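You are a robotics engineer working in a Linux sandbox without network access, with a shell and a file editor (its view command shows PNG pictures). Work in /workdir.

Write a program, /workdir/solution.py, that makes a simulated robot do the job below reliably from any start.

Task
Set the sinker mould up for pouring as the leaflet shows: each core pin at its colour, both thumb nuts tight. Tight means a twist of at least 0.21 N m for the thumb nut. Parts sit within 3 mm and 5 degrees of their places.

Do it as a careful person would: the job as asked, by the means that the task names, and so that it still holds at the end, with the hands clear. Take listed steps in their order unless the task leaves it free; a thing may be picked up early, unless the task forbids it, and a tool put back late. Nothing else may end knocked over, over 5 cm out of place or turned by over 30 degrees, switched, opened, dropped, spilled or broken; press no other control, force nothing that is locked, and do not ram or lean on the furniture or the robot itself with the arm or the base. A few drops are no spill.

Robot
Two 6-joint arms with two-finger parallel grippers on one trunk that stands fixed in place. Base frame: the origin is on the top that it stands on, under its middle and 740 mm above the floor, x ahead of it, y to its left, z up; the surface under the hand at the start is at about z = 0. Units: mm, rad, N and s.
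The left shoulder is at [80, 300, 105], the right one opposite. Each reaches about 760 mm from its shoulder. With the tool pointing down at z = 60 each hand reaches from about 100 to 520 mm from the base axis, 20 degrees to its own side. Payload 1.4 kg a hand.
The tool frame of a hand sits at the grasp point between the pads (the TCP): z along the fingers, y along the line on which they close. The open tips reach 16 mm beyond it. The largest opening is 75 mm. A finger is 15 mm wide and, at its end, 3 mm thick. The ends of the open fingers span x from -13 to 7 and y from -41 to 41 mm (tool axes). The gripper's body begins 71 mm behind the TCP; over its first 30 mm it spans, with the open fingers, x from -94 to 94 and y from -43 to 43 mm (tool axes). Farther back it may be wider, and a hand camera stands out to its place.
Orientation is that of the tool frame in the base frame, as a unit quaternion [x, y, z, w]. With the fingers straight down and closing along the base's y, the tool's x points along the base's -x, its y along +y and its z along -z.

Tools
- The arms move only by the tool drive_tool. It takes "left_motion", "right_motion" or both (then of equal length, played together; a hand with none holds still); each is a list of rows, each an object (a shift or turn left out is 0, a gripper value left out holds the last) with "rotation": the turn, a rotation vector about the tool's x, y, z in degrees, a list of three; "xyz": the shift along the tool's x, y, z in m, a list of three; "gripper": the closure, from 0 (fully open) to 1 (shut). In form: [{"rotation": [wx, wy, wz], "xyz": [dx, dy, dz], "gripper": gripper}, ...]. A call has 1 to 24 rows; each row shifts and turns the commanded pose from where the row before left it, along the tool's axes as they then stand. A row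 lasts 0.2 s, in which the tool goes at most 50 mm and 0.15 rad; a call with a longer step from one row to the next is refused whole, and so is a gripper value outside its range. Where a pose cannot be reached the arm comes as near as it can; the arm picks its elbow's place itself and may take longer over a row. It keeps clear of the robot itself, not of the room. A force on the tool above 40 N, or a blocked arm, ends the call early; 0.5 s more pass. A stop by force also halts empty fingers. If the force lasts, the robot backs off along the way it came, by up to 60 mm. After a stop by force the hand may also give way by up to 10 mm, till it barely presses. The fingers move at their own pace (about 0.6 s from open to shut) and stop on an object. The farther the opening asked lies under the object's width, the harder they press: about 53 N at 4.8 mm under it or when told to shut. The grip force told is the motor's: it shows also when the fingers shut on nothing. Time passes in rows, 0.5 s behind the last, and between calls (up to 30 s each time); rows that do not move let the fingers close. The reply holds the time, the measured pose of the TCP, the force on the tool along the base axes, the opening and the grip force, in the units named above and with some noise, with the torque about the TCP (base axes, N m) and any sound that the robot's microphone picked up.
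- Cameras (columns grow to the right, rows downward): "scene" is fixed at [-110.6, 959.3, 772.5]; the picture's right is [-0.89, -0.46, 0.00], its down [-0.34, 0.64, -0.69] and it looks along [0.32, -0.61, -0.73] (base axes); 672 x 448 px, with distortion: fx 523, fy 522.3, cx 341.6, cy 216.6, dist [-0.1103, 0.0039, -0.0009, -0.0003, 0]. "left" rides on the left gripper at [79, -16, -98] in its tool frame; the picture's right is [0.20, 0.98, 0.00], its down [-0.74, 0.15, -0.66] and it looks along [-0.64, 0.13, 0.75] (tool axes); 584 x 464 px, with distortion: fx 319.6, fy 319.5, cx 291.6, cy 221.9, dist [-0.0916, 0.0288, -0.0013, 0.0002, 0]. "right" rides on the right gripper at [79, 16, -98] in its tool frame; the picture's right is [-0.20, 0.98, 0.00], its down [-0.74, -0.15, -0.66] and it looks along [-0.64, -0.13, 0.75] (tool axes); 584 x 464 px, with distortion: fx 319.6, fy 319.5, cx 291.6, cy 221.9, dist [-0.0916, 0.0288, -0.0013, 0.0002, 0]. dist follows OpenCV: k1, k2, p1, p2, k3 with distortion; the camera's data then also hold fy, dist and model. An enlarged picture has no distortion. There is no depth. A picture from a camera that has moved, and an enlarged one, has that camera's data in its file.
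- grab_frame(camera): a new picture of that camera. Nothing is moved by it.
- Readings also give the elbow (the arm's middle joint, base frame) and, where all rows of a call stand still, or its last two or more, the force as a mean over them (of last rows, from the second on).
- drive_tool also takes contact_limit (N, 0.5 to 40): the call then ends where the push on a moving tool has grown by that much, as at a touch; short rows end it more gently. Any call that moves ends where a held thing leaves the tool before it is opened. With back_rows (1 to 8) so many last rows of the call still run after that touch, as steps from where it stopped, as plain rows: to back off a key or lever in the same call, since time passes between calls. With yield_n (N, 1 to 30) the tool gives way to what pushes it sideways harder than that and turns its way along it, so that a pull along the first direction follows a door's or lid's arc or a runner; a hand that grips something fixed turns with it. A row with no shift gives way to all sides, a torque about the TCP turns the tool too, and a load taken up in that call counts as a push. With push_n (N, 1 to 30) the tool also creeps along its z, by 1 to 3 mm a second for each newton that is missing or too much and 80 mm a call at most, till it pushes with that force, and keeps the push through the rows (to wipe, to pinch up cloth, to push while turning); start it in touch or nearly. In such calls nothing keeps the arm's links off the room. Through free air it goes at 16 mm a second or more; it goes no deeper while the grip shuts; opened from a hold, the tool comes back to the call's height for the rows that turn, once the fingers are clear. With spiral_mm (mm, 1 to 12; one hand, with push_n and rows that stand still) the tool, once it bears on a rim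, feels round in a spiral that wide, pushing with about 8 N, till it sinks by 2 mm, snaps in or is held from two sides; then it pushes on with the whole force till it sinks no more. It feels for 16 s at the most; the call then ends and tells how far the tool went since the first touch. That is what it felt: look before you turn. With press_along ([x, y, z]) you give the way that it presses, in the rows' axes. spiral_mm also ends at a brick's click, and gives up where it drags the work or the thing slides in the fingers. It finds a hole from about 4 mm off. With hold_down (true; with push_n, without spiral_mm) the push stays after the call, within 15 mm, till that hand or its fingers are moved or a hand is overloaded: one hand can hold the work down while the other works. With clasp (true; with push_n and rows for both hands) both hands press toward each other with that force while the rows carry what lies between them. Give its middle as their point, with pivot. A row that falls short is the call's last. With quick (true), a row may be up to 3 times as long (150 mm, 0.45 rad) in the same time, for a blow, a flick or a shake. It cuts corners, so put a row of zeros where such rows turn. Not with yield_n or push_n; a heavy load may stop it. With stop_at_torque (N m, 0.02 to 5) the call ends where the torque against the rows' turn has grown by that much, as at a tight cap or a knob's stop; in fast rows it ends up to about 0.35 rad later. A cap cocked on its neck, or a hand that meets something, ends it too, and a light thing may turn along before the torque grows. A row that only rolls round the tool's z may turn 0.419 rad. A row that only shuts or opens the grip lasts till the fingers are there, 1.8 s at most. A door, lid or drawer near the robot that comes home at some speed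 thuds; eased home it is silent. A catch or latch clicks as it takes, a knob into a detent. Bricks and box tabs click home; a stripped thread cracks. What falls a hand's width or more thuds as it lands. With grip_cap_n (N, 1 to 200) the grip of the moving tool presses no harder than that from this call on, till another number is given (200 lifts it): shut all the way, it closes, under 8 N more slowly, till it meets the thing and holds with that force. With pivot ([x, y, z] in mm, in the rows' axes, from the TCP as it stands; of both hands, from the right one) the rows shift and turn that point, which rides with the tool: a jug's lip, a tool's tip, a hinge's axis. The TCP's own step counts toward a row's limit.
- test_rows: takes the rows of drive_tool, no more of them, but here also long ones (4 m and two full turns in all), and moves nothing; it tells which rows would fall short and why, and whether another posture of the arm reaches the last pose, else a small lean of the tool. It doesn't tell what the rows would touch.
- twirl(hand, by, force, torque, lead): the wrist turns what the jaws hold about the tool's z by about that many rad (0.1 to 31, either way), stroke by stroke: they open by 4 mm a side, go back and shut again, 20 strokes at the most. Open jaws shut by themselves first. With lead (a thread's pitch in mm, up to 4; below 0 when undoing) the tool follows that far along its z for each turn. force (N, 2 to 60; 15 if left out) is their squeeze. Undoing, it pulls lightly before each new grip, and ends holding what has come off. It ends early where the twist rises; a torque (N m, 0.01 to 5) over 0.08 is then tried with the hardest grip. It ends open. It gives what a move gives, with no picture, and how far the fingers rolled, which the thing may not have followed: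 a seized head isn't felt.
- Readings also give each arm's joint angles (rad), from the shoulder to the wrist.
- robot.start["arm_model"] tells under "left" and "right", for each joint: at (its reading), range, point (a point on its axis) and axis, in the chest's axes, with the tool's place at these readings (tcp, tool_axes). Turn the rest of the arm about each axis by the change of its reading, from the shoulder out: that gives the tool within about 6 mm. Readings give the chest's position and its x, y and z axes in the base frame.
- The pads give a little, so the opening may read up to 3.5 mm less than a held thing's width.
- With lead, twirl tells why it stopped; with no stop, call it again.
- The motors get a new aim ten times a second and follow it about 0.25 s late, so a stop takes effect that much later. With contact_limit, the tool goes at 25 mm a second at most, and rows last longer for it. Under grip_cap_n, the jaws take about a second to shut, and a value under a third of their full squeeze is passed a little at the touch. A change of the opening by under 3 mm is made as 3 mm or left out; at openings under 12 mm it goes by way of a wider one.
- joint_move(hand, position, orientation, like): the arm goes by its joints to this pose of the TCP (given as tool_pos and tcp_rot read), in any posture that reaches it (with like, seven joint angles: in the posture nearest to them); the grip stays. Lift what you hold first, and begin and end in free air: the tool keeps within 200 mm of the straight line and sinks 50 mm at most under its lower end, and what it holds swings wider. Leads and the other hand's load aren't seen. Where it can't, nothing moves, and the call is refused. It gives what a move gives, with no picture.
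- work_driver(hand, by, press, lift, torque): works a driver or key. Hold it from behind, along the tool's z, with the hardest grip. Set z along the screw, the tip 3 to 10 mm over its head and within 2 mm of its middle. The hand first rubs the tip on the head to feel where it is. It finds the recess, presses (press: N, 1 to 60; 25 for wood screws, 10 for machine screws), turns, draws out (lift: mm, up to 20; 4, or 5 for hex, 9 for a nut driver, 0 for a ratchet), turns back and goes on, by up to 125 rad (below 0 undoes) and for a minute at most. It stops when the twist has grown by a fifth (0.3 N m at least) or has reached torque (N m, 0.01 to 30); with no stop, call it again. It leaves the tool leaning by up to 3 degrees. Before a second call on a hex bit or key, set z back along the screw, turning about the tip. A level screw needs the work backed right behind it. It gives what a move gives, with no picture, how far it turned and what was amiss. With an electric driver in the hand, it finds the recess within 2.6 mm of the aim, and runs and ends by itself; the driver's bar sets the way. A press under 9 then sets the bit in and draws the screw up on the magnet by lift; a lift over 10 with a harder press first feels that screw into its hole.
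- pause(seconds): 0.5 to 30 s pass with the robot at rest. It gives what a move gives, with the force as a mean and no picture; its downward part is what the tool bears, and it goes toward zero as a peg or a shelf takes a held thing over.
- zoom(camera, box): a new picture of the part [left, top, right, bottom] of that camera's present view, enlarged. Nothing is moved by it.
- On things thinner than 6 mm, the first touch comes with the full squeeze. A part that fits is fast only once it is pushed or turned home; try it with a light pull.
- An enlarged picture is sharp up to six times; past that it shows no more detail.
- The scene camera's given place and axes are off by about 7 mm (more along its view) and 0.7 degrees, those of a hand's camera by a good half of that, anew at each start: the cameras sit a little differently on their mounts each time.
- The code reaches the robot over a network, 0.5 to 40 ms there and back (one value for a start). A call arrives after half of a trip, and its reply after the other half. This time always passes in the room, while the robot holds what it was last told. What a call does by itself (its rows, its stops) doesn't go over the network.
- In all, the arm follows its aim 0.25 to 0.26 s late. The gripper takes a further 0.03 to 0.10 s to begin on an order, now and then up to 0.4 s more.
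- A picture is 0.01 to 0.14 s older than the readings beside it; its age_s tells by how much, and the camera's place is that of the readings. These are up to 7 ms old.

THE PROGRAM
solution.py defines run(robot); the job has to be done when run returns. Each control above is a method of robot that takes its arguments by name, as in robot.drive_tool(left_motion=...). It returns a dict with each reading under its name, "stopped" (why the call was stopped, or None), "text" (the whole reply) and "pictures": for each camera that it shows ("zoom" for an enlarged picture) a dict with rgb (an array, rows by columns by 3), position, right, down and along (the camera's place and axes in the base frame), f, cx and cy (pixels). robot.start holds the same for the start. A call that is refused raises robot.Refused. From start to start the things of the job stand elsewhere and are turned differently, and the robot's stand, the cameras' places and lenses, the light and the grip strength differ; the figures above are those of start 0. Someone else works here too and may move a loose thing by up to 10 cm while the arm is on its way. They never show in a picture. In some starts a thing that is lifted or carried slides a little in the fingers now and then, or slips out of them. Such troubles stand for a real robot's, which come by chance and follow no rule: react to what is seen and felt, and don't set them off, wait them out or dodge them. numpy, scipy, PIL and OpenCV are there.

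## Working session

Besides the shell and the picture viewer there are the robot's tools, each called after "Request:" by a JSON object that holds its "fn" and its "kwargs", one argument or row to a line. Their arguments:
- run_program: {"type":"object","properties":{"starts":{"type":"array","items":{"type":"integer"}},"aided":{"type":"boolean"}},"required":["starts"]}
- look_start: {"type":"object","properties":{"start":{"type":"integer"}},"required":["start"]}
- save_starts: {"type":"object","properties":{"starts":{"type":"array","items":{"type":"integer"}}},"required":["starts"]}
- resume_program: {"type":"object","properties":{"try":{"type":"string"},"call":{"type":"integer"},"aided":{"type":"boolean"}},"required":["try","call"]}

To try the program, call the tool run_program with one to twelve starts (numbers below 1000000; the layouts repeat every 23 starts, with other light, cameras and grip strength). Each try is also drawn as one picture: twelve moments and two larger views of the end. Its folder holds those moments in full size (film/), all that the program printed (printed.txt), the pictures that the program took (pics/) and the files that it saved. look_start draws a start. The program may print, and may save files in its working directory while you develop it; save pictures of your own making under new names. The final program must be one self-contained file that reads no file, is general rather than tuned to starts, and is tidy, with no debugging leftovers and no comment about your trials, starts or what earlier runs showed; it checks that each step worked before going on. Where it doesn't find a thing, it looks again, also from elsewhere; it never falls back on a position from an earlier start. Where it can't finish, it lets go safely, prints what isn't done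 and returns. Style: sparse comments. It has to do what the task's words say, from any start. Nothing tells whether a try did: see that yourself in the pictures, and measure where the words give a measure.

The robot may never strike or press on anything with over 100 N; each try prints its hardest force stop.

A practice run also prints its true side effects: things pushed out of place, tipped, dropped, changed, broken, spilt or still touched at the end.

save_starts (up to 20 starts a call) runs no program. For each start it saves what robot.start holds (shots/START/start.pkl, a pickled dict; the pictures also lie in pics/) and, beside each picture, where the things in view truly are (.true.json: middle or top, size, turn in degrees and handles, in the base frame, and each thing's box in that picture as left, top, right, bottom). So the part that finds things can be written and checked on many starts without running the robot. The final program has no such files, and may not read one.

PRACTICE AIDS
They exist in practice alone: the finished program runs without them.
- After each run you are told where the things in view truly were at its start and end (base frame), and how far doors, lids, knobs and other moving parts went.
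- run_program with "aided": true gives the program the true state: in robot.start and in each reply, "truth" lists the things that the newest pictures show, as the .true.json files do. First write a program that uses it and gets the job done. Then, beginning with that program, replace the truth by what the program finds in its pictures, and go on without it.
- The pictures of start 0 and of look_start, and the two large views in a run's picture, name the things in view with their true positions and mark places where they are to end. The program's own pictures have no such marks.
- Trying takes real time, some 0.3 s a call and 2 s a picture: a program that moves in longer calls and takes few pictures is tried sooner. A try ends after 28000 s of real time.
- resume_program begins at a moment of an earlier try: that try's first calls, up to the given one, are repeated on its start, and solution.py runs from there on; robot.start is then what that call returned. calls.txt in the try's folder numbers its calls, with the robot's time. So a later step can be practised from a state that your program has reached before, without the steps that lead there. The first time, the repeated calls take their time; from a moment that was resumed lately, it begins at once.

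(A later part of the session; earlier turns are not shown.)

Request:
{"fn": "run_program", "kwargs": {
  "starts": [25,27,31,34,38,39,40,41,42,43,44,45]
}}

```text
start 25: the program ran to its end; ended at 2776 s after 2506 calls; force stops 0; side effects: none; picture: runs/022_start25/film.png
truly, at the start (base frame, mm): steel dowel middle [278.0, 477.0, 5.0], turned 180.0 degrees; steel dowel middle [245.0, 620.0, 22.0], turned 94.0 degrees; red core pin middle [191.0, 453.0, 8.0], turned -146.0 degrees; yellow core pin middle [78.0, 647.0, 6.0], turned 47.0 degrees; blue core pin middle [93.0, 502.0, 6.0], turned 14.0 degrees; mould top middle [398.0, 346.0, 8.0], turned -93.0 degrees; steel spacer middle [383.0, 213.0, 5.0], turned 11.0 degrees; steel spacer middle [435.0, 156.0, 5.0], turned 113.0 degrees; thumb nut middle [225.0, 213.0, 8.0], turned -112.0 degrees; thumb nut middle [265.0, 157.0, 8.0], turned 44.0 degrees; red sight bead middle [417.0, -180.0, 10.0], turned -90.0 degrees; large brass ring middle [352.0, -175.0, 5.0], turned -90.0 degrees; sinker mould leaflet middle [573.0, 379.0, 133.0], turned -92.0 degrees; black band middle [277.0, -185.0, 5.0], turned -90.0 degrees; orange crown middle [377.0, -95.0, 15.0], turned -90.0 degrees; lime antenna middle [382.0, 60.0, 38.0], turned -90.0 degrees
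truly, at the end (base frame, mm): steel dowel middle [173.0, 519.0, 5.0], turned -120.0 degrees; steel dowel middle [295.0, 306.0, 27.0], turned 79.0 degrees; red core pin middle [191.0, 453.0, 8.0], turned -146.0 degrees; yellow core pin middle [78.0, 647.0, 6.0], turned 47.0 degrees; blue core pin middle [93.0, 502.0, 6.0], turned 14.0 degrees; mould top middle [398.0, 346.0, 8.0], turned -93.0 degrees; thumb nut middle [225.0, 213.0, 8.0], turned -112.0 degrees; thumb nut middle [265.0, 157.0, 8.0], turned 44.0 degrees; black band middle [277.0, -185.0, 5.0], turned -90.0 degrees; large brass ring middle [352.0, -175.0, 5.0], turned -90.0 degrees; pin board middle [307.0, 585.0, 10.0], turned -89.0 degrees; red sight bead middle [417.0, -180.0, 10.0], turned -90.0 degrees; orange crown middle [377.0, -95.0, 15.0], turned -90.0 degrees; float stem middle [222.0, 60.0, 86.0], turned -90.0 degrees; balsa belly middle [302.0, 60.0, 34.0], turned -90.0 degrees; pike float leaflet middle [581.0, -65.0, 133.0], turned -90.0 degrees
Not done: dowels, core pins, top half, spacers, thumb nuts (the dowel is not where it was seen).

start 27: the program ran to its end; ended at 1388 s after 943 calls; force stops 0; side effects: none; picture: runs/022_start27/film.png
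truly, at the start (base frame, mm): steel dowel middle [201.0, 448.0, 14.0], turned 30.0 degrees; steel dowel middle [448.0, 646.0, 14.0], turned 53.0 degrees; red core pin middle [173.0, 576.0, 9.0], turned -118.0 degrees; yellow core pin middle [225.0, 669.0, 6.0], turned 19.0 degrees; blue core pin middle [355.0, 634.0, 6.0], turned -81.0 degrees; mould top middle [398.0, 315.0, 8.0], turned 85.0 degrees; steel spacer middle [123.0, 477.0, 5.0], turned 74.0 degrees; steel spacer middle [170.0, 311.0, 5.0], turned 98.0 degrees; thumb nut middle [274.0, 207.0, 8.0], turned -105.0 degrees; thumb nut middle [333.0, 144.0, 8.0], turned -41.0 degrees; red sight bead middle [417.0, -180.0, 10.0], turned -90.0 degrees; large brass ring middle [352.0, -175.0, 5.0], turned -90.0 degrees; black band middle [277.0, -185.0, 5.0], turned -90.0 degrees; sinker mould leaflet middle [581.0, 400.0, 133.0], turned -89.0 degrees; orange crown middle [377.0, -95.0, 15.0], turned -90.0 degrees; small steel ring middle [207.0, -170.0, 5.0], turned -90.0 degrees
truly, at the end (base frame, mm): steel dowel middle [295.0, 306.0, 27.0], turned 30.0 degrees; steel dowel middle [295.0, 414.0, 27.0], turned 128.0 degrees; red core pin middle [267.0, 393.0, 26.0], turned -90.0 degrees; yellow core pin middle [267.0, 360.0, 26.0], turned -90.0 degrees; blue core pin middle [266.0, 327.0, 26.0], turned -90.0 degrees; mould top middle [282.0, 360.0, 34.0], turned -90.0 degrees; steel spacer middle [276.0, 289.0, 47.0], turned -16.0 degrees; steel spacer middle [276.0, 432.0, 47.0], turned 111.0 degrees; thumb nut middle [276.0, 432.0, 59.0], turned 26.0 degrees; thumb nut middle [276.0, 288.0, 59.0], turned -13.0 degrees; pin board middle [289.0, 543.0, 10.0], turned -90.0 degrees; red sight bead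 middle [417.0, -180.0, 10.0], turned -90.0 degrees; orange crown middle [377.0, -95.0, 15.0], turned -90.0 degrees; float stem middle [222.0, 60.0, 86.0], turned -90.0 degrees; balsa belly middle [302.0, 60.0, 34.0], turned -90.0 degrees; pike float leaflet middle [581.0, -65.0, 133.0], turned -90.0 degrees
The mould is set up.

start 31: the program ran to its end; ended at 1340 s after 1039 calls; force stops 0; side effects: none; picture: runs/022_start31/film.png
truly, at the start (base frame, mm): steel dowel middle [222.0, 0.0, 14.0], turned -125.0 degrees; steel dowel middle [352.0, -87.0, 22.0], turned -115.0 degrees; red core pin middle [222.0, 76.0, 9.0], turned 87.0 degrees; yellow core pin middle [179.0, 201.0, 6.0], turned 74.0 degrees; blue core pin middle [56.0, 105.0, 6.0], turned 84.0 degrees; mould top middle [426.0, -1.0, 8.0], turned -98.0 degrees; steel spacer middle [494.0, -124.0, 5.0], turned 115.0 degrees; steel spacer middle [132.0, -46.0, 5.0], turned 42.0 degrees; thumb nut middle [424.0, -137.0, 8.0], turned -104.0 degrees; thumb nut middle [196.0, -184.0, 8.0], turned 104.0 degrees; lime antenna middle [432.0, -290.0, 38.0], turned -90.0 degrees; balsa belly middle [352.0, -290.0, 34.0], turned -90.0 degrees; peg board middle [354.0, -290.0, 17.0], turned -90.0 degrees; float stem middle [272.0, -290.0, 86.0], turned -90.0 degrees; white collar middle [417.0, -375.0, 5.0], turned -90.0 degrees; pin board middle [357.0, 197.0, 10.0], turned -90.0 degrees
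truly, at the end (base frame, mm): steel dowel middle [352.0, -41.0, 31.0], turned -49.0 degrees; red core pin middle [318.0, 43.0, 26.0], turned -91.0 degrees; yellow core pin middle [317.0, 10.0, 26.0], turned -90.0 degrees; blue core pin middle [318.0, -23.0, 26.0], turned -90.0 degrees; mould top middle [204.0, 12.0, 8.0], turned -90.0 degrees; steel spacer middle [494.0, -124.0, 5.0], turned 115.0 degrees; steel spacer middle [132.0, -46.0, 5.0], turned 42.0 degrees; thumb nut middle [424.0, -137.0, 8.0], turned -104.0 degrees; thumb nut middle [196.0, -184.0, 8.0], turned 104.0 degrees; small steel ring middle [257.0, -520.0, 5.0], turned -90.0 degrees; float stem middle [272.0, -290.0, 86.0], turned -90.0 degrees; pin board middle [357.0, 197.0, 10.0], turned -90.0 degrees; black band middle [327.0, -535.0, 5.0], turned -90.0 degrees; balsa belly middle [352.0, -290.0, 34.0], turned -90.0 degrees; large brass ring middle [402.0, -525.0, 5.0], turned -90.0 degrees; peg board middle [354.0, -290.0, 17.0], turned -90.0 degrees
Not done: top half, spacers, thumb nuts (the top does not go down).

start 34: the program ran to its end; ended at 1185 s after 818 calls; force stops 0; side effects: none; picture: runs/022_start34/film.png
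truly, at the start (base frame, mm): steel dowel middle [174.0, 422.0, 14.0], turned 146.0 degrees; steel dowel middle [316.0, 390.0, 22.0], turned 45.0 degrees; red core pin middle [196.0, 499.0, 8.0], turned -74.0 degrees; yellow core pin middle [237.0, 658.0, 6.0], turned -95.0 degrees; blue core pin middle [89.0, 615.0, 6.0], turned -10.0 degrees; mould top middle [408.0, 373.0, 8.0], turned -93.0 degrees; steel spacer middle [401.0, 147.0, 5.0], turned 64.0 degrees; thumb nut middle [412.0, 233.0, 8.0], turned 32.0 degrees; thumb nut middle [271.0, 169.0, 8.0], turned -31.0 degrees; red sight bead middle [417.0, -180.0, 10.0], turned -90.0 degrees; large brass ring middle [352.0, -175.0, 5.0], turned -90.0 degrees; sinker mould leaflet middle [567.0, 384.0, 133.0], turned -91.0 degrees; black band middle [277.0, -185.0, 5.0], turned -90.0 degrees; orange crown middle [377.0, -95.0, 15.0], turned -90.0 degrees; lime antenna middle [382.0, 60.0, 38.0], turned -90.0 degrees; small steel ring middle [207.0, -170.0, 5.0], turned -90.0 degrees
truly, at the end (base frame, mm): steel dowel middle [295.0, 414.0, 27.0], turned 0.0 degrees; red core pin middle [267.0, 393.0, 26.0], turned -90.0 degrees; yellow core pin middle [267.0, 360.0, 26.0], turned -90.0 degrees; blue core pin middle [266.0, 327.0, 26.0], turned -90.0 degrees; mould top middle [281.0, 360.0, 34.0], turned -90.0 degrees; steel spacer middle [276.0, 288.0, 47.0], turned 108.0 degrees; steel spacer middle [276.0, 433.0, 47.0], turned 4.0 degrees; thumb nut middle [276.0, 432.0, 59.0], turned 83.0 degrees; thumb nut middle [276.0, 288.0, 59.0], turned -2.0 degrees; black band middle [277.0, -185.0, 5.0], turned -90.0 degrees; red sight bead middle [417.0, -180.0, 10.0], turned -90.0 degrees; pin board middle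 [310.0, 563.0, 10.0], turned -93.0 degrees; orange crown middle [377.0, -95.0, 15.0], turned -90.0 degrees; float stem middle [222.0, 60.0, 86.0], turned -90.0 degrees; balsa belly middle [302.0, 60.0, 34.0], turned -90.0 degrees; pike float leaflet middle [581.0, -65.0, 133.0], turned -90.0 degrees
The mould is set up.

start 38: the program ran to its end; ended at 1305 s after 911 calls; force stops 0; side effects: none; picture: runs/022_start38/film.png
truly, at the start (base frame, mm): steel dowel middle [458.0, 259.0, 14.0], turned -7.0 degrees; steel dowel middle [409.0, 469.0, 22.0], turned 34.0 degrees; red core pin middle [260.0, 403.0, 14.0], turned -90.0 degrees; mould top middle [389.0, 270.0, 8.0], turned -82.0 degrees; steel spacer middle [167.0, 119.0, 5.0], turned -102.0 degrees; steel spacer middle [356.0, 72.0, 5.0], turned -7.0 degrees; thumb nut middle [218.0, 82.0, 8.0], turned -127.0 degrees; thumb nut middle [306.0, 107.0, 8.0], turned 121.0 degrees; red sight bead middle [417.0, -280.0, 10.0], turned -90.0 degrees; large brass ring middle [352.0, -275.0, 5.0], turned -90.0 degrees; orange crown middle [377.0, -195.0, 15.0], turned -90.0 degrees; sinker mould leaflet middle [581.0, 260.0, 133.0], turned -90.0 degrees; pin board middle [307.0, 447.0, 10.0], turned -90.0 degrees; white collar middle [367.0, -125.0, 5.0], turned -90.0 degrees; pike float leaflet middle [581.0, -165.0, 133.0], turned -90.0 degrees; lime antenna middle [382.0, -40.0, 38.0], turned -90.0 degrees
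truly, at the end (base frame, mm): steel dowel middle [295.0, 314.0, 27.0], turned -142.0 degrees; steel dowel middle [295.0, 206.0, 27.0], turned 51.0 degrees; red core pin middle [267.0, 293.0, 26.0], turned -90.0 degrees; yellow core pin middle [267.0, 260.0, 26.0], turned -90.0 degrees; blue core pin middle [267.0, 227.0, 26.0], turned -90.0 degrees; mould top middle [281.0, 260.0, 34.0], turned -90.0 degrees; steel spacer middle [276.0, 332.0, 47.0], turned -26.0 degrees; steel spacer middle [276.0, 187.0, 47.0], turned -38.0 degrees; thumb nut middle [276.0, 332.0, 59.0], turned 20.0 degrees; thumb nut middle [276.0, 188.0, 59.0], turned -129.0 degrees; large brass ring middle [352.0, -275.0, 5.0], turned -90.0 degrees; orange crown middle [377.0, -195.0, 15.0], turned -90.0 degrees; pin board middle [307.0, 447.0, 10.0], turned -90.0 degrees; red sight bead middle [417.0, -280.0, 10.0], turned -90.0 degrees; white collar middle [367.0, -125.0, 5.0], turned -90.0 degrees; float stem middle [222.0, -40.0, 86.0], turned -90.0 degrees
The mould is set up.

start 39: the program ran to its end; ended at 1297 s after 888 calls; force stops 0; side effects: none; picture: runs/022_start39/film.png
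truly, at the start (base frame, mm): steel dowel middle [347.0, 475.0, 22.0], turned 168.0 degrees; steel dowel middle [124.0, 255.0, 14.0], turned 147.0 degrees; red core pin middle [260.0, 435.0, 14.0], turned -91.0 degrees; yellow core pin middle [245.0, 568.0, 7.0], turned 63.0 degrees; blue core pin middle [161.0, 438.0, 6.0], turned 156.0 degrees; mould top middle [406.0, 233.0, 8.0], turned -94.0 degrees; steel spacer middle [328.0, 326.0, 5.0], turned -138.0 degrees; steel spacer middle [176.0, 185.0, 5.0], turned -94.0 degrees; thumb nut middle [261.0, 91.0, 8.0], turned -156.0 degrees; thumb nut middle [426.0, 58.0, 8.0], turned -11.0 degrees; red sight bead middle [417.0, -280.0, 10.0], turned -90.0 degrees; large brass ring middle [352.0, -275.0, 5.0], turned -90.0 degrees; orange crown middle [377.0, -195.0, 15.0], turned -90.0 degrees; white collar middle [367.0, -125.0, 5.0], turned -90.0 degrees; pin board middle [308.0, 479.0, 10.0], turned -91.0 degrees; pike float leaflet middle [581.0, -165.0, 133.0], turned -90.0 degrees
truly, at the end (base frame, mm): steel dowel middle [295.0, 206.0, 27.0], turned 168.0 degrees; steel dowel middle [295.0, 314.0, 27.0], turned 102.0 degrees; red core pin middle [267.0, 293.0, 26.0], turned -90.0 degrees; yellow core pin middle [267.0, 260.0, 26.0], turned -89.0 degrees; blue core pin middle [266.0, 227.0, 26.0], turned -90.0 degrees; mould top middle [281.0, 260.0, 34.0], turned -90.0 degrees; steel spacer middle [276.0, 187.0, 47.0], turned -169.0 degrees; steel spacer middle [276.0, 332.0, 47.0], turned -34.0 degrees; thumb nut middle [276.0, 188.0, 59.0], turned -31.0 degrees; thumb nut middle [276.0, 332.0, 59.0], turned -142.0 degrees; large brass ring middle [352.0, -275.0, 5.0], turned -90.0 degrees; orange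 crown middle [377.0, -195.0, 15.0], turned -90.0 degrees; red sight bead middle [417.0, -280.0, 10.0], turned -90.0 degrees; pin board middle [308.0, 479.0, 10.0], turned -91.0 degrees; white collar middle [367.0, -125.0, 5.0], turned -90.0 degrees; float stem middle [222.0, -40.0, 86.0], turned -90.0 degrees
The mould is set up.

start 40: the program ran to its end; ended at 1294 s after 884 calls; force stops 0; side effects: none; picture: runs/022_start40/film.png
truly, at the start (base frame, mm): steel dowel middle [343.0, 396.0, 22.0], turned 16.0 degrees; steel dowel middle [345.0, 164.0, 14.0], turned -91.0 degrees; red core pin middle [195.0, 354.0, 9.0], turned 170.0 degrees; blue core pin middle [260.0, 447.0, 15.0], turned -90.0 degrees; mould top middle [419.0, 192.0, 8.0], turned 100.0 degrees; steel spacer middle [269.0, 41.0, 5.0], turned -130.0 degrees; steel spacer middle [386.0, 346.0, 5.0], turned 132.0 degrees; thumb nut middle [164.0, 149.0, 8.0], turned -177.0 degrees; thumb nut middle [196.0, 87.0, 8.0], turned 21.0 degrees; red sight bead middle [417.0, -280.0, 10.0], turned -90.0 degrees; large brass ring middle [352.0, -275.0, 5.0], turned -90.0 degrees; orange crown middle [377.0, -195.0, 15.0], turned -90.0 degrees; sinker mould leaflet middle [581.0, 260.0, 133.0], turned -90.0 degrees; pin board middle [307.0, 447.0, 10.0], turned -90.0 degrees; white collar middle [367.0, -125.0, 5.0], turned -90.0 degrees; pike float leaflet middle [581.0, -165.0, 133.0], turned -90.0 degrees
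truly, at the end (base frame, mm): steel dowel middle [295.0, 206.0, 27.0], turned 1.0 degrees; steel dowel middle [295.0, 314.0, 27.0], turned -136.0 degrees; red core pin middle [267.0, 293.0, 26.0], turned -90.0 degrees; yellow core pin middle [267.0, 260.0, 26.0], turned -90.0 degrees; blue core pin middle [267.0, 227.0, 26.0], turned -90.0 degrees; mould top middle [281.0, 260.0, 34.0], turned -90.0 degrees; steel spacer middle [276.0, 333.0, 47.0], turned -85.0 degrees; steel spacer middle [276.0, 188.0, 47.0], turned 83.0 degrees; thumb nut middle [276.0, 188.0, 59.0], turned -36.0 degrees; thumb nut middle [276.0, 332.0, 59.0], turned 166.0 degrees; pin board middle [307.0, 447.0, 10.0], turned -90.0 degrees; orange crown middle [377.0, -195.0, 15.0], turned -90.0 degrees; red sight bead middle [417.0, -280.0, 10.0], turned -90.0 degrees; white collar middle [367.0, -125.0, 5.0], turned -90.0 degrees; float stem middle [222.0, -40.0, 86.0], turned -90.0 degrees; balsa belly middle [302.0, -40.0, 34.0], turned -90.0 degrees
The mould is set up.

start 41: the program ran to its end; ended at 1254 s after 874 calls; force stops 0; side effects: none; picture: runs/022_start41/film.png
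truly, at the start (base frame, mm): steel dowel middle [368.0, 221.0, 14.0], turned 116.0 degrees; steel dowel middle [153.0, 262.0, 14.0], turned 136.0 degrees; red core pin middle [134.0, 500.0, 6.0], turned 53.0 degrees; yellow core pin middle [227.0, 672.0, 6.0], turned -131.0 degrees; blue core pin middle [228.0, 597.0, 14.0], turned -67.0 degrees; mould top middle [381.0, 387.0, 8.0], turned 94.0 degrees; steel spacer middle [442.0, 371.0, 5.0], turned -63.0 degrees; thumb nut middle [227.0, 231.0, 8.0], turned -121.0 degrees; thumb nut middle [144.0, 185.0, 8.0], turned 53.0 degrees; red sight bead middle [417.0, -180.0, 10.0], turned -90.0 degrees; large brass ring middle [352.0, -175.0, 5.0], turned -90.0 degrees; sinker mould leaflet middle [575.0, 394.0, 133.0], turned -88.0 degrees; black band middle [277.0, -185.0, 5.0], turned -90.0 degrees; orange crown middle [377.0, -95.0, 15.0], turned -90.0 degrees; lime antenna middle [382.0, 60.0, 38.0], turned -90.0 degrees; balsa belly middle [302.0, 60.0, 34.0], turned -90.0 degrees
truly, at the end (base frame, mm): steel dowel middle [295.0, 306.0, 27.0], turned 116.0 degrees; steel dowel middle [295.0, 414.0, 27.0], turned 77.0 degrees; red core pin middle [267.0, 393.0, 26.0], turned -90.0 degrees; yellow core pin middle [266.0, 360.0, 26.0], turned -91.0 degrees; blue core pin middle [266.0, 327.0, 26.0], turned -90.0 degrees; mould top middle [281.0, 360.0, 34.0], turned -90.0 degrees; steel spacer middle [276.0, 288.0, 47.0], turned -137.0 degrees; steel spacer middle [276.0, 432.0, 47.0], turned -159.0 degrees; thumb nut middle [276.0, 288.0, 59.0], turned 68.0 degrees; thumb nut middle [276.0, 432.0, 59.0], turned 100.0 degrees; black band middle [277.0, -185.0, 5.0], turned -90.0 degrees; large brass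 ring middle [352.0, -175.0, 5.0], turned -90.0 degrees; pin board middle [307.0, 547.0, 10.0], turned -90.0 degrees; red sight bead middle [417.0, -180.0, 10.0], turned -90.0 degrees; orange crown middle [377.0, -95.0, 15.0], turned -90.0 degrees; white collar middle [367.0, -25.0, 5.0], turned -90.0 degrees
The mould is set up.

start 42: the program ran to its end; ended at 1475 s after 1003 calls; force stops 0; side effects: none; picture: runs/022_start42/film.png
truly, at the start (base frame, mm): steel dowel middle [430.0, 335.0, 5.0], turned 82.0 degrees; steel dowel middle [392.0, 115.0, 14.0], turned 32.0 degrees; red core pin middle [77.0, 95.0, 6.0], turned 8.0 degrees; yellow core pin middle [278.0, 431.0, 7.0], turned 100.0 degrees; blue core pin middle [288.0, 262.0, 6.0], turned -85.0 degrees; mould top middle [324.0, 104.0, 8.0], turned -78.0 degrees; steel spacer middle [402.0, 26.0, 5.0], turned -28.0 degrees; steel spacer middle [365.0, -20.0, 5.0], turned 48.0 degrees; thumb nut middle [303.0, -48.0, 8.0], turned -72.0 degrees; thumb nut middle [278.0, -103.0, 8.0], turned -65.0 degrees; pike float leaflet middle [531.0, -315.0, 133.0], turned -90.0 degrees; orange crown middle [327.0, -345.0, 15.0], turned -90.0 degrees; white collar middle [317.0, -275.0, 5.0], turned -90.0 degrees; pin board middle [296.0, 332.0, 10.0], turned -96.0 degrees; lime antenna middle [332.0, -190.0, 38.0], turned -90.0 degrees; red sight bead middle [367.0, -430.0, 10.0], turned -90.0 degrees
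truly, at the end (base frame, mm): steel dowel middle [245.0, 164.0, 27.0], turned -136.0 degrees; steel dowel middle [245.0, 56.0, 27.0], turned 3.0 degrees; red core pin middle [217.0, 143.0, 26.0], turned -90.0 degrees; yellow core pin middle [217.0, 110.0, 26.0], turned 89.0 degrees; blue core pin middle [217.0, 77.0, 26.0], turned -90.0 degrees; mould top middle [232.0, 109.0, 34.0], turned -90.0 degrees; steel spacer middle [226.0, 182.0, 47.0], turned -18.0 degrees; steel spacer middle [226.0, 38.0, 47.0], turned 49.0 degrees; thumb nut middle [226.0, 38.0, 59.0], turned 82.0 degrees; thumb nut middle [226.0, 182.0, 59.0], turned -34.0 degrees; lime antenna middle [332.0, -190.0, 38.0], turned -90.0 degrees; orange crown middle [327.0, -345.0, 15.0], turned -90.0 degrees; white collar middle [317.0, -275.0, 5.0], turned -90.0 degrees; pin board middle [296.0, 332.0, 10.0], turned -96.0 degrees; peg board middle [254.0, -190.0, 17.0], turned -90.0 degrees; large brass ring middle [302.0, -425.0, 5.0], turned -90.0 degrees
The mould is set up.

start 43: the program ran to its end; ended at 952 s after 892 calls; force stops 0; side effects: none; picture: runs/022_start43/film.png
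truly, at the start (base frame, mm): steel dowel middle [389.0, 638.0, 14.0], turned 125.0 degrees; steel dowel middle [201.0, 248.0, 14.0], turned -3.0 degrees; red core pin middle [210.0, 470.0, 14.0], turned 143.0 degrees; yellow core pin middle [243.0, 639.0, 7.0], turned 110.0 degrees; blue core pin middle [193.0, 547.0, 14.0], turned 92.0 degrees; mould top middle [405.0, 356.0, 8.0], turned 85.0 degrees; steel spacer middle [92.0, 465.0, 5.0], turned -75.0 degrees; steel spacer middle [85.0, 180.0, 5.0], turned -101.0 degrees; thumb nut middle [416.0, 215.0, 8.0], turned -125.0 degrees; thumb nut middle [307.0, 145.0, 8.0], turned -87.0 degrees; red sight bead middle [417.0, -180.0, 10.0], turned -90.0 degrees; large brass ring middle [352.0, -175.0, 5.0], turned -90.0 degrees; sinker mould leaflet middle [568.0, 408.0, 133.0], turned -92.0 degrees; black band middle [277.0, -185.0, 5.0], turned -90.0 degrees; orange crown middle [377.0, -95.0, 15.0], turned -90.0 degrees; lime antenna middle [382.0, 60.0, 38.0], turned -90.0 degrees
truly, at the end (base frame, mm): steel dowel middle [306.0, 410.0, 31.0], turned -108.0 degrees; steel dowel middle [295.0, 306.0, 27.0], turned 38.0 degrees; red core pin middle [210.0, 470.0, 14.0], turned 143.0 degrees; yellow core pin middle [243.0, 639.0, 7.0], turned 110.0 degrees; blue core pin middle [193.0, 547.0, 14.0], turned 92.0 degrees; mould top middle [405.0, 356.0, 8.0], turned 85.0 degrees; steel spacer middle [92.0, 465.0, 5.0], turned -75.0 degrees; steel spacer middle [85.0, 180.0, 5.0], turned -101.0 degrees; thumb nut middle [416.0, 215.0, 8.0], turned -125.0 degrees; thumb nut middle [307.0, 145.0, 8.0], turned -87.0 degrees; black band middle [277.0, -185.0, 5.0], turned -90.0 degrees; small steel ring middle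 [207.0, -170.0, 5.0], turned -90.0 degrees; large brass ring middle [352.0, -175.0, 5.0], turned -90.0 degrees; pin board middle [307.0, 541.0, 10.0], turned -93.0 degrees; red sight bead middle [417.0, -180.0, 10.0], turned -90.0 degrees; orange crown middle [377.0, -95.0, 15.0], turned -90.0 degrees
Not done: dowels, core pins, top half, spacers, thumb nuts (there is no way to take the dowel).

start 44: the program ran to its end; ended at 1601 s after 1134 calls; force stops 0; side effects: none; picture: runs/022_start44/film.png
truly, at the start (base frame, mm): steel dowel middle [401.0, 26.0, 14.0], turned -3.0 degrees; steel dowel middle [130.0, 274.0, 14.0], turned -137.0 degrees; red core pin middle [264.0, 335.0, 14.0], turned -108.0 degrees; yellow core pin middle [277.0, 442.0, 9.0], turned 141.0 degrees; mould top middle [373.0, 164.0, 8.0], turned 87.0 degrees; steel spacer middle [160.0, 108.0, 5.0], turned -7.0 degrees; steel spacer middle [431.0, 217.0, 5.0], turned -80.0 degrees; thumb nut middle [294.0, 17.0, 8.0], turned -82.0 degrees; thumb nut middle [399.0, -19.0, 8.0], turned -127.0 degrees; orange crown middle [377.0, -295.0, 15.0], turned -90.0 degrees; white collar middle [367.0, -225.0, 5.0], turned -90.0 degrees; red sight bead middle [417.0, -380.0, 10.0], turned -90.0 degrees; pin board middle [322.0, 363.0, 10.0], turned -108.0 degrees; large brass ring middle [352.0, -375.0, 5.0], turned -90.0 degrees; lime antenna middle [382.0, -140.0, 38.0], turned -90.0 degrees; pike float leaflet middle [581.0, -265.0, 133.0], turned -90.0 degrees
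truly, at the end (base frame, mm): steel dowel middle [295.0, 214.0, 27.0], turned 73.0 degrees; steel dowel middle [295.0, 106.0, 27.0], turned -103.0 degrees; red core pin middle [266.0, 193.0, 26.0], turned -90.0 degrees; yellow core pin middle [268.0, 160.0, 26.0], turned -90.0 degrees; blue core pin middle [268.0, 127.0, 26.0], turned -90.0 degrees; mould top middle [282.0, 160.0, 34.0], turned -90.0 degrees; steel spacer middle [276.0, 87.0, 47.0], turned 24.0 degrees; steel spacer middle [275.0, 232.0, 47.0], turned -81.0 degrees; thumb nut middle [276.0, 232.0, 59.0], turned 104.0 degrees; thumb nut middle [276.0, 88.0, 59.0], turned 76.0 degrees; float stem middle [222.0, -140.0, 86.0], turned -90.0 degrees; orange crown middle [377.0, -295.0, 15.0], turned -90.0 degrees; balsa belly middle [302.0, -140.0, 34.0], turned -90.0 degrees; pin board middle [322.0, 363.0, 10.0], turned -108.0 degrees; large brass ring middle [352.0, -375.0, 5.0], turned -90.0 degrees; white collar middle [367.0, -225.0, 5.0], turned -90.0 degrees
The mould is set up.

start 45: the program ran to its end; ended at 1325 s after 902 calls; force stops 0; side effects: none; picture: runs/022_start45/film.png
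truly, at the start (base frame, mm): steel dowel middle [295.0, 115.0, 14.0], turned 34.0 degrees; steel dowel middle [130.0, 103.0, 14.0], turned -89.0 degrees; red core pin middle [245.0, 221.0, 6.0], turned -97.0 degrees; yellow core pin middle [144.0, 377.0, 6.0], turned 30.0 degrees; blue core pin middle [259.0, 316.0, 15.0], turned -93.0 degrees; mould top middle [354.0, 127.0, 8.0], turned -92.0 degrees; steel spacer middle [323.0, -102.0, 5.0], turned -29.0 degrees; steel spacer middle [269.0, -73.0, 5.0], turned 25.0 degrees; thumb nut middle [308.0, -23.0, 8.0], turned 106.0 degrees; thumb nut middle [185.0, -36.0, 8.0], turned 38.0 degrees; pike float leaflet middle [531.0, -315.0, 133.0], turned -90.0 degrees; orange crown middle [327.0, -345.0, 15.0], turned -90.0 degrees; pin board middle [306.0, 313.0, 10.0], turned -93.0 degrees; white collar middle [317.0, -275.0, 5.0], turned -90.0 degrees; lime antenna middle [332.0, -190.0, 38.0], turned -90.0 degrees; red sight bead middle [367.0, -430.0, 10.0], turned -90.0 degrees
truly, at the end (base frame, mm): steel dowel middle [245.0, 56.0, 27.0], turned 123.0 degrees; red core pin middle [217.0, 143.0, 26.0], turned -90.0 degrees; yellow core pin middle [218.0, 110.0, 26.0], turned -90.0 degrees; blue core pin middle [217.0, 77.0, 26.0], turned -90.0 degrees; mould top middle [232.0, 110.0, 34.0], turned -90.0 degrees; steel spacer middle [227.0, 182.0, 47.0], turned 63.0 degrees; steel spacer middle [226.0, 37.0, 47.0], turned 55.0 degrees; thumb nut middle [226.0, 182.0, 59.0], turned -108.0 degrees; thumb nut middle [226.0, 38.0, 59.0], turned 159.0 degrees; balsa belly middle [252.0, -190.0, 34.0], turned -90.0 degrees; float stem middle [172.0, -190.0, 86.0], turned -90.0 degrees; pin board middle [306.0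, 313.0, 10.0], turned -93.0 degrees; orange crown middle [327.0, -345.0, 15.0], turned -90.0 degrees; lime antenna middle [332.0, -190.0, 38.0], turned -90.0 degrees; white collar middle [317.0, -275.0, 5.0], turned -90.0 degrees; peg board middle [254.0, -190.0, 17.0], turned -90.0 degrees
The mould is set up.
```

```bash
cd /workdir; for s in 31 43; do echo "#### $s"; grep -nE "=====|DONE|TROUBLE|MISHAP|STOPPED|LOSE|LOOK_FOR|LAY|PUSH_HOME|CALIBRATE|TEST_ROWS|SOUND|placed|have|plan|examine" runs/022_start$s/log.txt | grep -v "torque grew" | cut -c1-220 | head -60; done
```

```text
#### 31
3:[8 8s] CALIBRATE left
27:[52 73s] examine left spacer[ 490.6 -126.8    4.7] z[-0. -0.  1.] s0.76 -> spacer[ 490.2 -126.6    5. ] z[-0.  0.  1.] s0.91
28:[53 73s] examine left nut[ 419.7 -138.8    7.2] z[ 0.   -0.01  1.  ] s0.67 -> nut[ 419.6 -138.6    7.5] z[-0.   -0.01  1.  ] s0.79
29:[54 73s] examine left dowel[218.7   1.8  14. ] z[-0.   -0.01  1.  ] s0.55 -> dowel[218.6   2.2  14. ] z[-0.   -0.03  1.  ] s0.67
30:[55 73s] examine left dowel[351.3 -92.2  14. ] z[-0.01 -0.01  1.  ] s0.53 -> dowel[348.  -87.1  22. ] z[-0.01 -0.01  1.  ] s0.57
31:[57 73s] examine left nut[ 191.4 -181.5    7.1] z[ 0.   -0.01  1.  ] s0.72 -> nut[ 191.4 -181.2    7.5] z[-0.   -0.01  1.  ] s0.78
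32:[58 73s] examine left dowel[ 478.6 -114.8   14. ] z[ 0. -0.  1.] s0.47 -> dowel[ 470.1 -105.3   27.7] z[-0.  0.  1.] s0.27
33:[59 73s] examine left spacer[ 408.7 -372.9    5. ] z[-0.    0.01  1.  ] s0.46 -> spacer[ 411.2 -376.3    5. ] z[-0.  0.  1.] s0.31
34:[62 73s] examine left spacer[128.7 -43.6   4.5] z[-0.01  0.    1.  ] s0.66 -> spacer[128.7 -43.2   5. ] z[-0.01 -0.    1.  ] s0.86
35:[63 73s] examine left blue[ 84.  104.8   4.4] z[-0.99  0.11  0.02] s0.63 -> blue[ 84.6 105.4   6.5] z[-0.99  0.11 -0.01] s0.52
36:[71 73s] examine scene dowel[350.1 -93.1  14. ] z[0.01 0.   1.  ] s0.77 -> dowel[350.2 -93.1  14. ] z[-0.    0.01  1.  ] s0.64
37:[72 73s] examine scene spacer[ 246.6 -520.     5. ] z[-0.01 -0.    1.  ] s0.57 -> spacer[ 246.3 -519.7    5. ] z[-0. -0.  1.] s0.42
38:[75 73s] examine scene spacer[256.2 -27.1   5. ] z[ 0. -0.  1.] s0.46 -> spacer[256.4 -27.    5. ] z[0. 0. 1.] s0.31
39:[79 73s] examine scene red[251.6  71.3   6.6] z[-0.97  0.17  0.15] s0.69 -> red[249.4  72.4   9. ] z[-0.98  0.05 -0.18] s0.78
40:[81 73s] examine scene dowel[350.4 -93.   14. ] z[ 0. -0.  1.] s0.81 -> dowel[350.3 -92.9  14. ] z[-0.01 -0.    1.  ] s0.63
42:[86 95s] examine left yellow[205.7 194.    6.6] z[-0.96  0.26  0.04] s0.46 -> yellow[205.8 193.8   7.2] z[-0.95  0.3  -0.04] s0.85
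44:[104 105s] examine left blue[ 81.9 104.5   5. ] z[-0.99  0.11  0.03] s0.64 -> blue[ 82.1 106.2   6.5] z[-0.99  0.12  0.  ] s0.51
45:[108 105s] examine scene spacer[ 242.8 -519.     4.9] z[-0.   -0.01  1.  ] s0.52 -> spacer[ 246.5 -519.7    5. ] z[-0. -0.  1.] s0.47
46:[109 105s] examine scene nut[ 382.5 -512.4    7.5] z[-0.    0.01  1.  ] s0.50 -> nut[ 388.2 -518.     7.5] z[0. 0. 1.] s0.26
47:[117 105s] examine scene blue[ 82.3 103.9   5.7] z[-0.99  0.1   0.  ] s0.66 -> blue[ 82.  104.3   6.6] z[-1.   0.1  0. ] s0.53
48:[118 105s] examine scene blue[ 82.1 104.1   5.9] z[-0.99  0.11  0.02] s0.65 -> blue[ 82.  106.2   6.8] z[-0.99  0.11 -0.01] s0.54
49:[123 105s] examine scene spacer[ 399.6 -366.7    5. ] z[ 0. -0.  1.] s0.52 -> spacer[ 405.9 -374.6    5. ] z[ 0. -0.  1.] s0.41
50:[124 105s] examine scene nut[ 382.9 -512.2    7.5] z[-0.    0.01  1.  ] s0.48 -> nut[ 387.  -516.9    7.5] z[-0.  0.  1.] s0.26
54:[136 136s] have stand[0. 0. 0.] z[0. 0. 1.] s0.00
55:[136 136s] have foot[ 59.8 300.8  -1.2] z[-0.02 -0.01  1.  ] s0.00
56:[136 136s] have foot[  60. -300.    0.] z[0. 0. 1.] s0.00
57:[136 136s] have mould[327.    9.2   0. ] z[0. 0. 1.] s0.00
58:[136 136s] have top[421.2   5.9   8. ] z[ 0. -0.  1.] s0.83
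59:[136 136s] have pin board[353.4 198.8   0. ] z[0. 0. 1.] s0.79
60:[136 136s] have peg board[ 346.9 -294.     0. ] z[0. 0. 1.] s0.81
61:[136 136s] have spacer[ 490.2 -126.6    5. ] z[-0.  0.  1.] s0.91
62:[136 136s] have nut[ 419.6 -138.6    7.5] z[-0.   -0.01  1.  ] s0.79
63:[136 136s] have dowel[218.6   2.2  14. ] z[-0.   -0.03  1.  ] s0.67
64:[136 136s] have nut[ 191.4 -181.2    7.5] z[-0.   -0.01  1.  ] s0.78
65:[136 136s] have spacer[128.7 -43.2   5. ] z[-0.01 -0.    1.  ] s0.86
66:[136 136s] have dowel[350.2 -93.1  14. ] z[-0.    0.01  1.  ] s0.64
67:[136 136s] have red[249.4  72.4   9. ] z[-0.98  0.05 -0.18] s0.78
68:[136 136s] have yellow[205.8 193.8   7.2] z[-0.95  0.3  -0.04] s0.85
69:[136 136s] have spacer[ 246.5 -519.7    5. ] z[-0. -0.  1.] s0.47
70:[136 136s] have blue[ 82.  106.2   6.8] z[-0.99  0.11 -0.01] s0.54
71:[136 136s] ===== ['dowel', 'dowel']
72:[136 136s] plan dowel[218.6   2.2  14. ] z[-0.   -0.03  1.  ] s0.67 [-54.  13.  27.] left 0.60 slack 0 grasp [ 9.  0. 18.  0.] z [ 0.    0.03 -1.  ] q [0.94 0.37 1.74 1.05 1.55 1.26] stop None
74:[139 142s] examine left dowel[218.6   2.2  14. ] z[-0.   -0.03  1.  ] s0.67 -> dowel[215.8   0.3  14. ] z[0.   0.01 1.  ] s0.80
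76:[142 146s] examine left dowel[215.8   0.3  14. ] z[0.   0.01 1.  ] s0.80 -> dowel[217.    0.5  14. ] z[0.01 0.01 1.  ] s0.85
91:[176 197s] placed dowel 0.89 [ 0.04  0.44 -0.18 -0.2   0.05 -0.  ]
92:[176 197s] DONE
93:[176 197s] ===== ['dowel']
94:[176 197s] plan dowel[350.2 -93.1  14. ] z[-0.    0.01  1.  ] s0.64 [54. 13. 27.] left 3.69 slack 0 grasp [ 9. 10. 18.  0.] z [ 0.05 -0.18 -0.98] q [ 0.92  0.95  0.76  1.25  1.46 -0.32] stop None
96:[180 202s] examine left dowel[350.2 -93.1  14. ] z[-0.    0.01  1.  ] s0.64 -> dowel[345.8 -90.5  22. ] z[-0.02  0.    1.  ] s0.59
100:[187 212s] examine left dowel[345.8 -90.5  22. ] z[-0.02  0.    1.  ] s0.64 -> dowel[346.7 -90.6  22. ] z[-0.01  0.    1.  ] s0.67
116:[224 268s] placed dowel 0.51 [-2.9  -5.44 -9.1   0.68 -0.38 -0.  ]
117:[224 268s] MISHAP free_hands
120:[234 281s] placed dowel 0.31 [-1.93  0.69 -9.01 -0.06 -0.23 -0.  ]
121:[234 281s] MISHAP free_hands
124:[238 284s] placed dowel 0.51 [-0.36 -1.4   0.2   0.24  0.22  0.  ]
125:[238 284s] DONE
126:[238 284s] ===== ['red', 'yellow', 'blue']
127:[238 284s] LOOK_FOR blue
129:[258 292s] examine scene nut[ 381.3 -514.2    7.5] z[-0.01 -0.    1.  ] s0.46 -> nut[ 388.3 -517.4    7.5] z[-0. -0.  1.] s0.30
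131:[269 313s] examine left blue[ 81.3 104.3   4.3] z[-0.99  0.09  0.06] s0.72 -> blue[ 82.1 103.8   7.9] z[-0.99  0.11 -0.02] s0.49
#### 43
4:[12 16s] CALIBRATE left
25:[51 70s] examine left nut[303.2 153.2   7. ] z[ 0.01 -0.02  1.  ] s0.71 -> nut[302.8 153.6   7.5] z[ 0.01 -0.01  1.  ] s0.71
26:[52 70s] examine left nut[411.4 222.5   7. ] z[ 0.01 -0.01  1.  ] s0.70 -> nut[410.9 222.7   7.5] z[ 0.01 -0.01  1.  ] s0.71
27:[55 70s] examine left dowel[387.3 641.7  14. ] z[ 0.01 -0.02  1.  ] s0.74 -> dowel[387.4 641.4  14. ] z[ 0.01 -0.01  1.  ] s0.83
28:[56 70s] examine left yellow[216.3 633.4   6.3] z[ 0.94  0.32 -0.08] s0.55 -> yellow[212.3 632.    6.6] z[0.94 0.35 0.02] s0.63
29:[58 70s] examine left blue[223.5 548.6   8.3] z[-1.   -0.07 -0.04] s0.68 -> blue[221.1 550.5  14.6] z[-1.   -0.05 -0.01] s0.69
30:[60 70s] examine left dowel[198.1 253.5  13.9] z[ 0.01 -0.01  1.  ] s0.77 -> dowel[198.2 253.4  14. ] z[ 0.01 -0.01  1.  ] s0.80
31:[62 70s] examine left spacer[ 90.  467.3   5. ] z[0. 0. 1.] s0.81 -> spacer[ 89.8 467.3   5. ] z[ 0.   -0.01  1.  ] s0.92
32:[69 70s] examine scene spacer[ 202.8 -169.5    5. ] z[ 0.01 -0.    1.  ] s0.56 -> spacer[ 204.7 -169.7    5. ] z[-0. -0.  1.] s0.53
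33:[73 70s] examine scene spacer[ -6.4 810.3   5. ] z[0. 0. 1.] s0.53 -> spacer[ -6.9 810.2   5. ] z[-0. -0.  1.] s0.41
34:[76 70s] examine scene spacer[ -6.3 809.9   5. ] z[ 0.   -0.01  1.  ] s0.54 -> spacer[ -6.5 809.9   5. ] z[ 0. -0.  1.] s0.42
36:[83 95s] examine left spacer[ 82.9 181.1   4.9] z[-0.01  0.    1.  ] s0.81 -> spacer[ 82.8 181.2   5. ] z[-0.  0.  1.] s0.88
37:[86 95s] examine left blue[222.  552.7   7.7] z[-1.   -0.07  0.05] s0.84 -> blue[222.2 547.4  14.6] z[-1.   -0.02 -0.02] s0.87
38:[87 95s] examine left red[226.9 498.2   7.3] z[-0.61 -0.79 -0.03] s0.74 -> red[226.7 493.7  14.5] z[-0.61 -0.79 -0.  ] s0.84
39:[88 95s] examine left spacer[290.6 572.    5. ] z[ 0. -0.  1.] s0.46 -> spacer[290.  571.9   5. ] z[0. 0. 1.] s0.32
42:[92 102s] have stand[0. 0. 0.] z[0. 0. 1.] s0.00
43:[92 102s] have foot[ 56.6 299.7  -6.1] z[-0.01  0.    1.  ] s0.00
44:[92 102s] have foot[  60. -300.    0.] z[0. 0. 1.] s0.00
45:[92 102s] have mould[280.6 361.    0. ] z[0. 0. 1.] s0.00
46:[92 102s] have top[408.3 358.8   8. ] z[0. 0. 1.] s0.89
47:[92 102s] have pin board[309.4 543.4   0. ] z[0. 0. 1.] s0.79
48:[92 102s] have peg board[301.3  72.8   0. ] z[ 0. -0.  1.] s0.75
49:[92 102s] have nut[302.8 153.6   7.5] z[ 0.01 -0.01  1.  ] s0.71
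50:[92 102s] have nut[410.9 222.7   7.5] z[ 0.01 -0.01  1.  ] s0.71
51:[92 102s] have dowel[387.4 641.4  14. ] z[ 0.01 -0.01  1.  ] s0.83
52:[92 102s] have yellow[212.3 632.    6.6] z[0.94 0.35 0.02] s0.63
53:[92 102s] have dowel[198.2 253.4  14. ] z[ 0.01 -0.01  1.  ] s0.80
54:[92 102s] have spacer[ 89.8 467.3   5. ] z[ 0.   -0.01  1.  ] s0.92
55:[92 102s] have spacer[ 204.7 -169.7    5. ] z[-0. -0.  1.] s0.53
56:[92 102s] have spacer[ 82.8 181.2   5. ] z[-0.  0.  1.] s0.88
57:[92 102s] have blue[222.2 547.4  14.6] z[-1.   -0.02 -0.02] s0.87
58:[92 102s] have red[226.7 493.7  14.5] z[-0.61 -0.79 -0.  ] s0.84
59:[92 102s] ===== ['dowel', 'dowel']
60:[92 102s] plan dowel[198.2 253.4  14. ] z[ 0.01 -0.01  1.  ] s0.80 [54. 13. 27.] left 0.40 slack 0 grasp [ 9.  0. 18.  0.] z [-0.01  0.01 -1.  ] q [ 0.25 -0.24  2.4   1.01  1.57  0.27] stop None
62:[97 111s] examine left dowel[198.2 253.4  14. ] z[ 0.01 -0.01  1.  ] s0.80 -> dowel[201.1 248.2  14. ] z[0.02 0.02 1.  ] s0.63
64:[100 115s] examine left dowel[201.1 248.2  14. ] z[0.02 0.02 1.  ] s0.80 -> dowel[201.8 248.9  14. ] z[0. 0. 1.] s0.82
79:[133 163s] placed dowel 0.87 [-0.32  0.05 -0.17  0.06 -0.08 -0.  ]
80:[133 163s] DONE
81:[133 163s] ===== ['dowel']
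82:[133 163s] plan dowel[387.4 641.4  14. ] z[ 0.01 -0.01  1.  ] s0.83 [-54.  13.  27.] left 1.13 slack 0 grasp [ 9.  0. 18.  0.] z [-0.01  0.01 -1.  ] q [-0.89  0.83  1.02  1.31  1.58  1.75] stop None
84:[137 169s] examine left dowel[387.4 641.4  14. ] z[ 0.01 -0.01  1.  ] s0.83 -> dowel[385.9 641.7  14. ] z[-0.01 -0.    1.  ] s0.83
86:[140 173s] examine left dowel[385.9 641.7  14. ] z[-0.01 -0.    1.  ] s0.83 -> dowel[386.5 641.1  14. ] z[-0.02 -0.    1.  ] s0.76
106:[188 254s] placed dowel 0.41 [-0.19 -0.46 -4.12  0.1  -0.01 -0.  ]
107:[188 254s] MISHAP free_hands
110:[195 263s] placed dowel 0.36 [ -1.02  -0.23 -17.94   0.01  -0.05  -0.  ]
111:[195 263s] MISHAP free_hands
114:[199 266s] placed dowel 0.35 [ 0.23  0.06 -7.35 -0.09  0.03  0.  ]
115:[199 266s] MISHAP free_hands
118:[203 270s] placed dowel 0.36 [  0.23  -0.33 -14.29   0.04   0.14   0.  ]
119:[203 270s] MISHAP free_hands
122:[207 273s] placed dowel 0.35 [ 0.13 -0.06 -7.57 -0.02  0.08 -0.  ]
123:[207 273s] MISHAP free_hands
125:[209 276s] LOSE dowel[293.7 415.6  37. ] z[-0.   -0.01  1.  ] s0.83
127:[214 280s] examine left dowel[313.6 407.1  14. ] z[0.01 0.01 1.  ] s0.60 -> dowel[313.5 407.1  14. ] z[0.01 0.01 1.  ] s0.47
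129:[232 297s] TROUBLE in install the dowel is not at its place
130:[232 297s] MISHAP free_hands
131:[232 297s] ===== ['dowel']
132:[232 297s] LOOK_FOR dowel
134:[239 303s] examine left spacer[209.5 337.7   5. ] z[-0. -0.  1.] s0.47 -> spacer[209.6 337.3   5. ] z[ 0. -0.  1.] s0.27
135:[251 303s] examine scene spacer[ -6.2 810.3   5. ] z[ 0. -0.  1.] s0.45 -> spacer[ -7.2 813.    5. ] z[ 0.01 -0.    1.  ] s0.44
```

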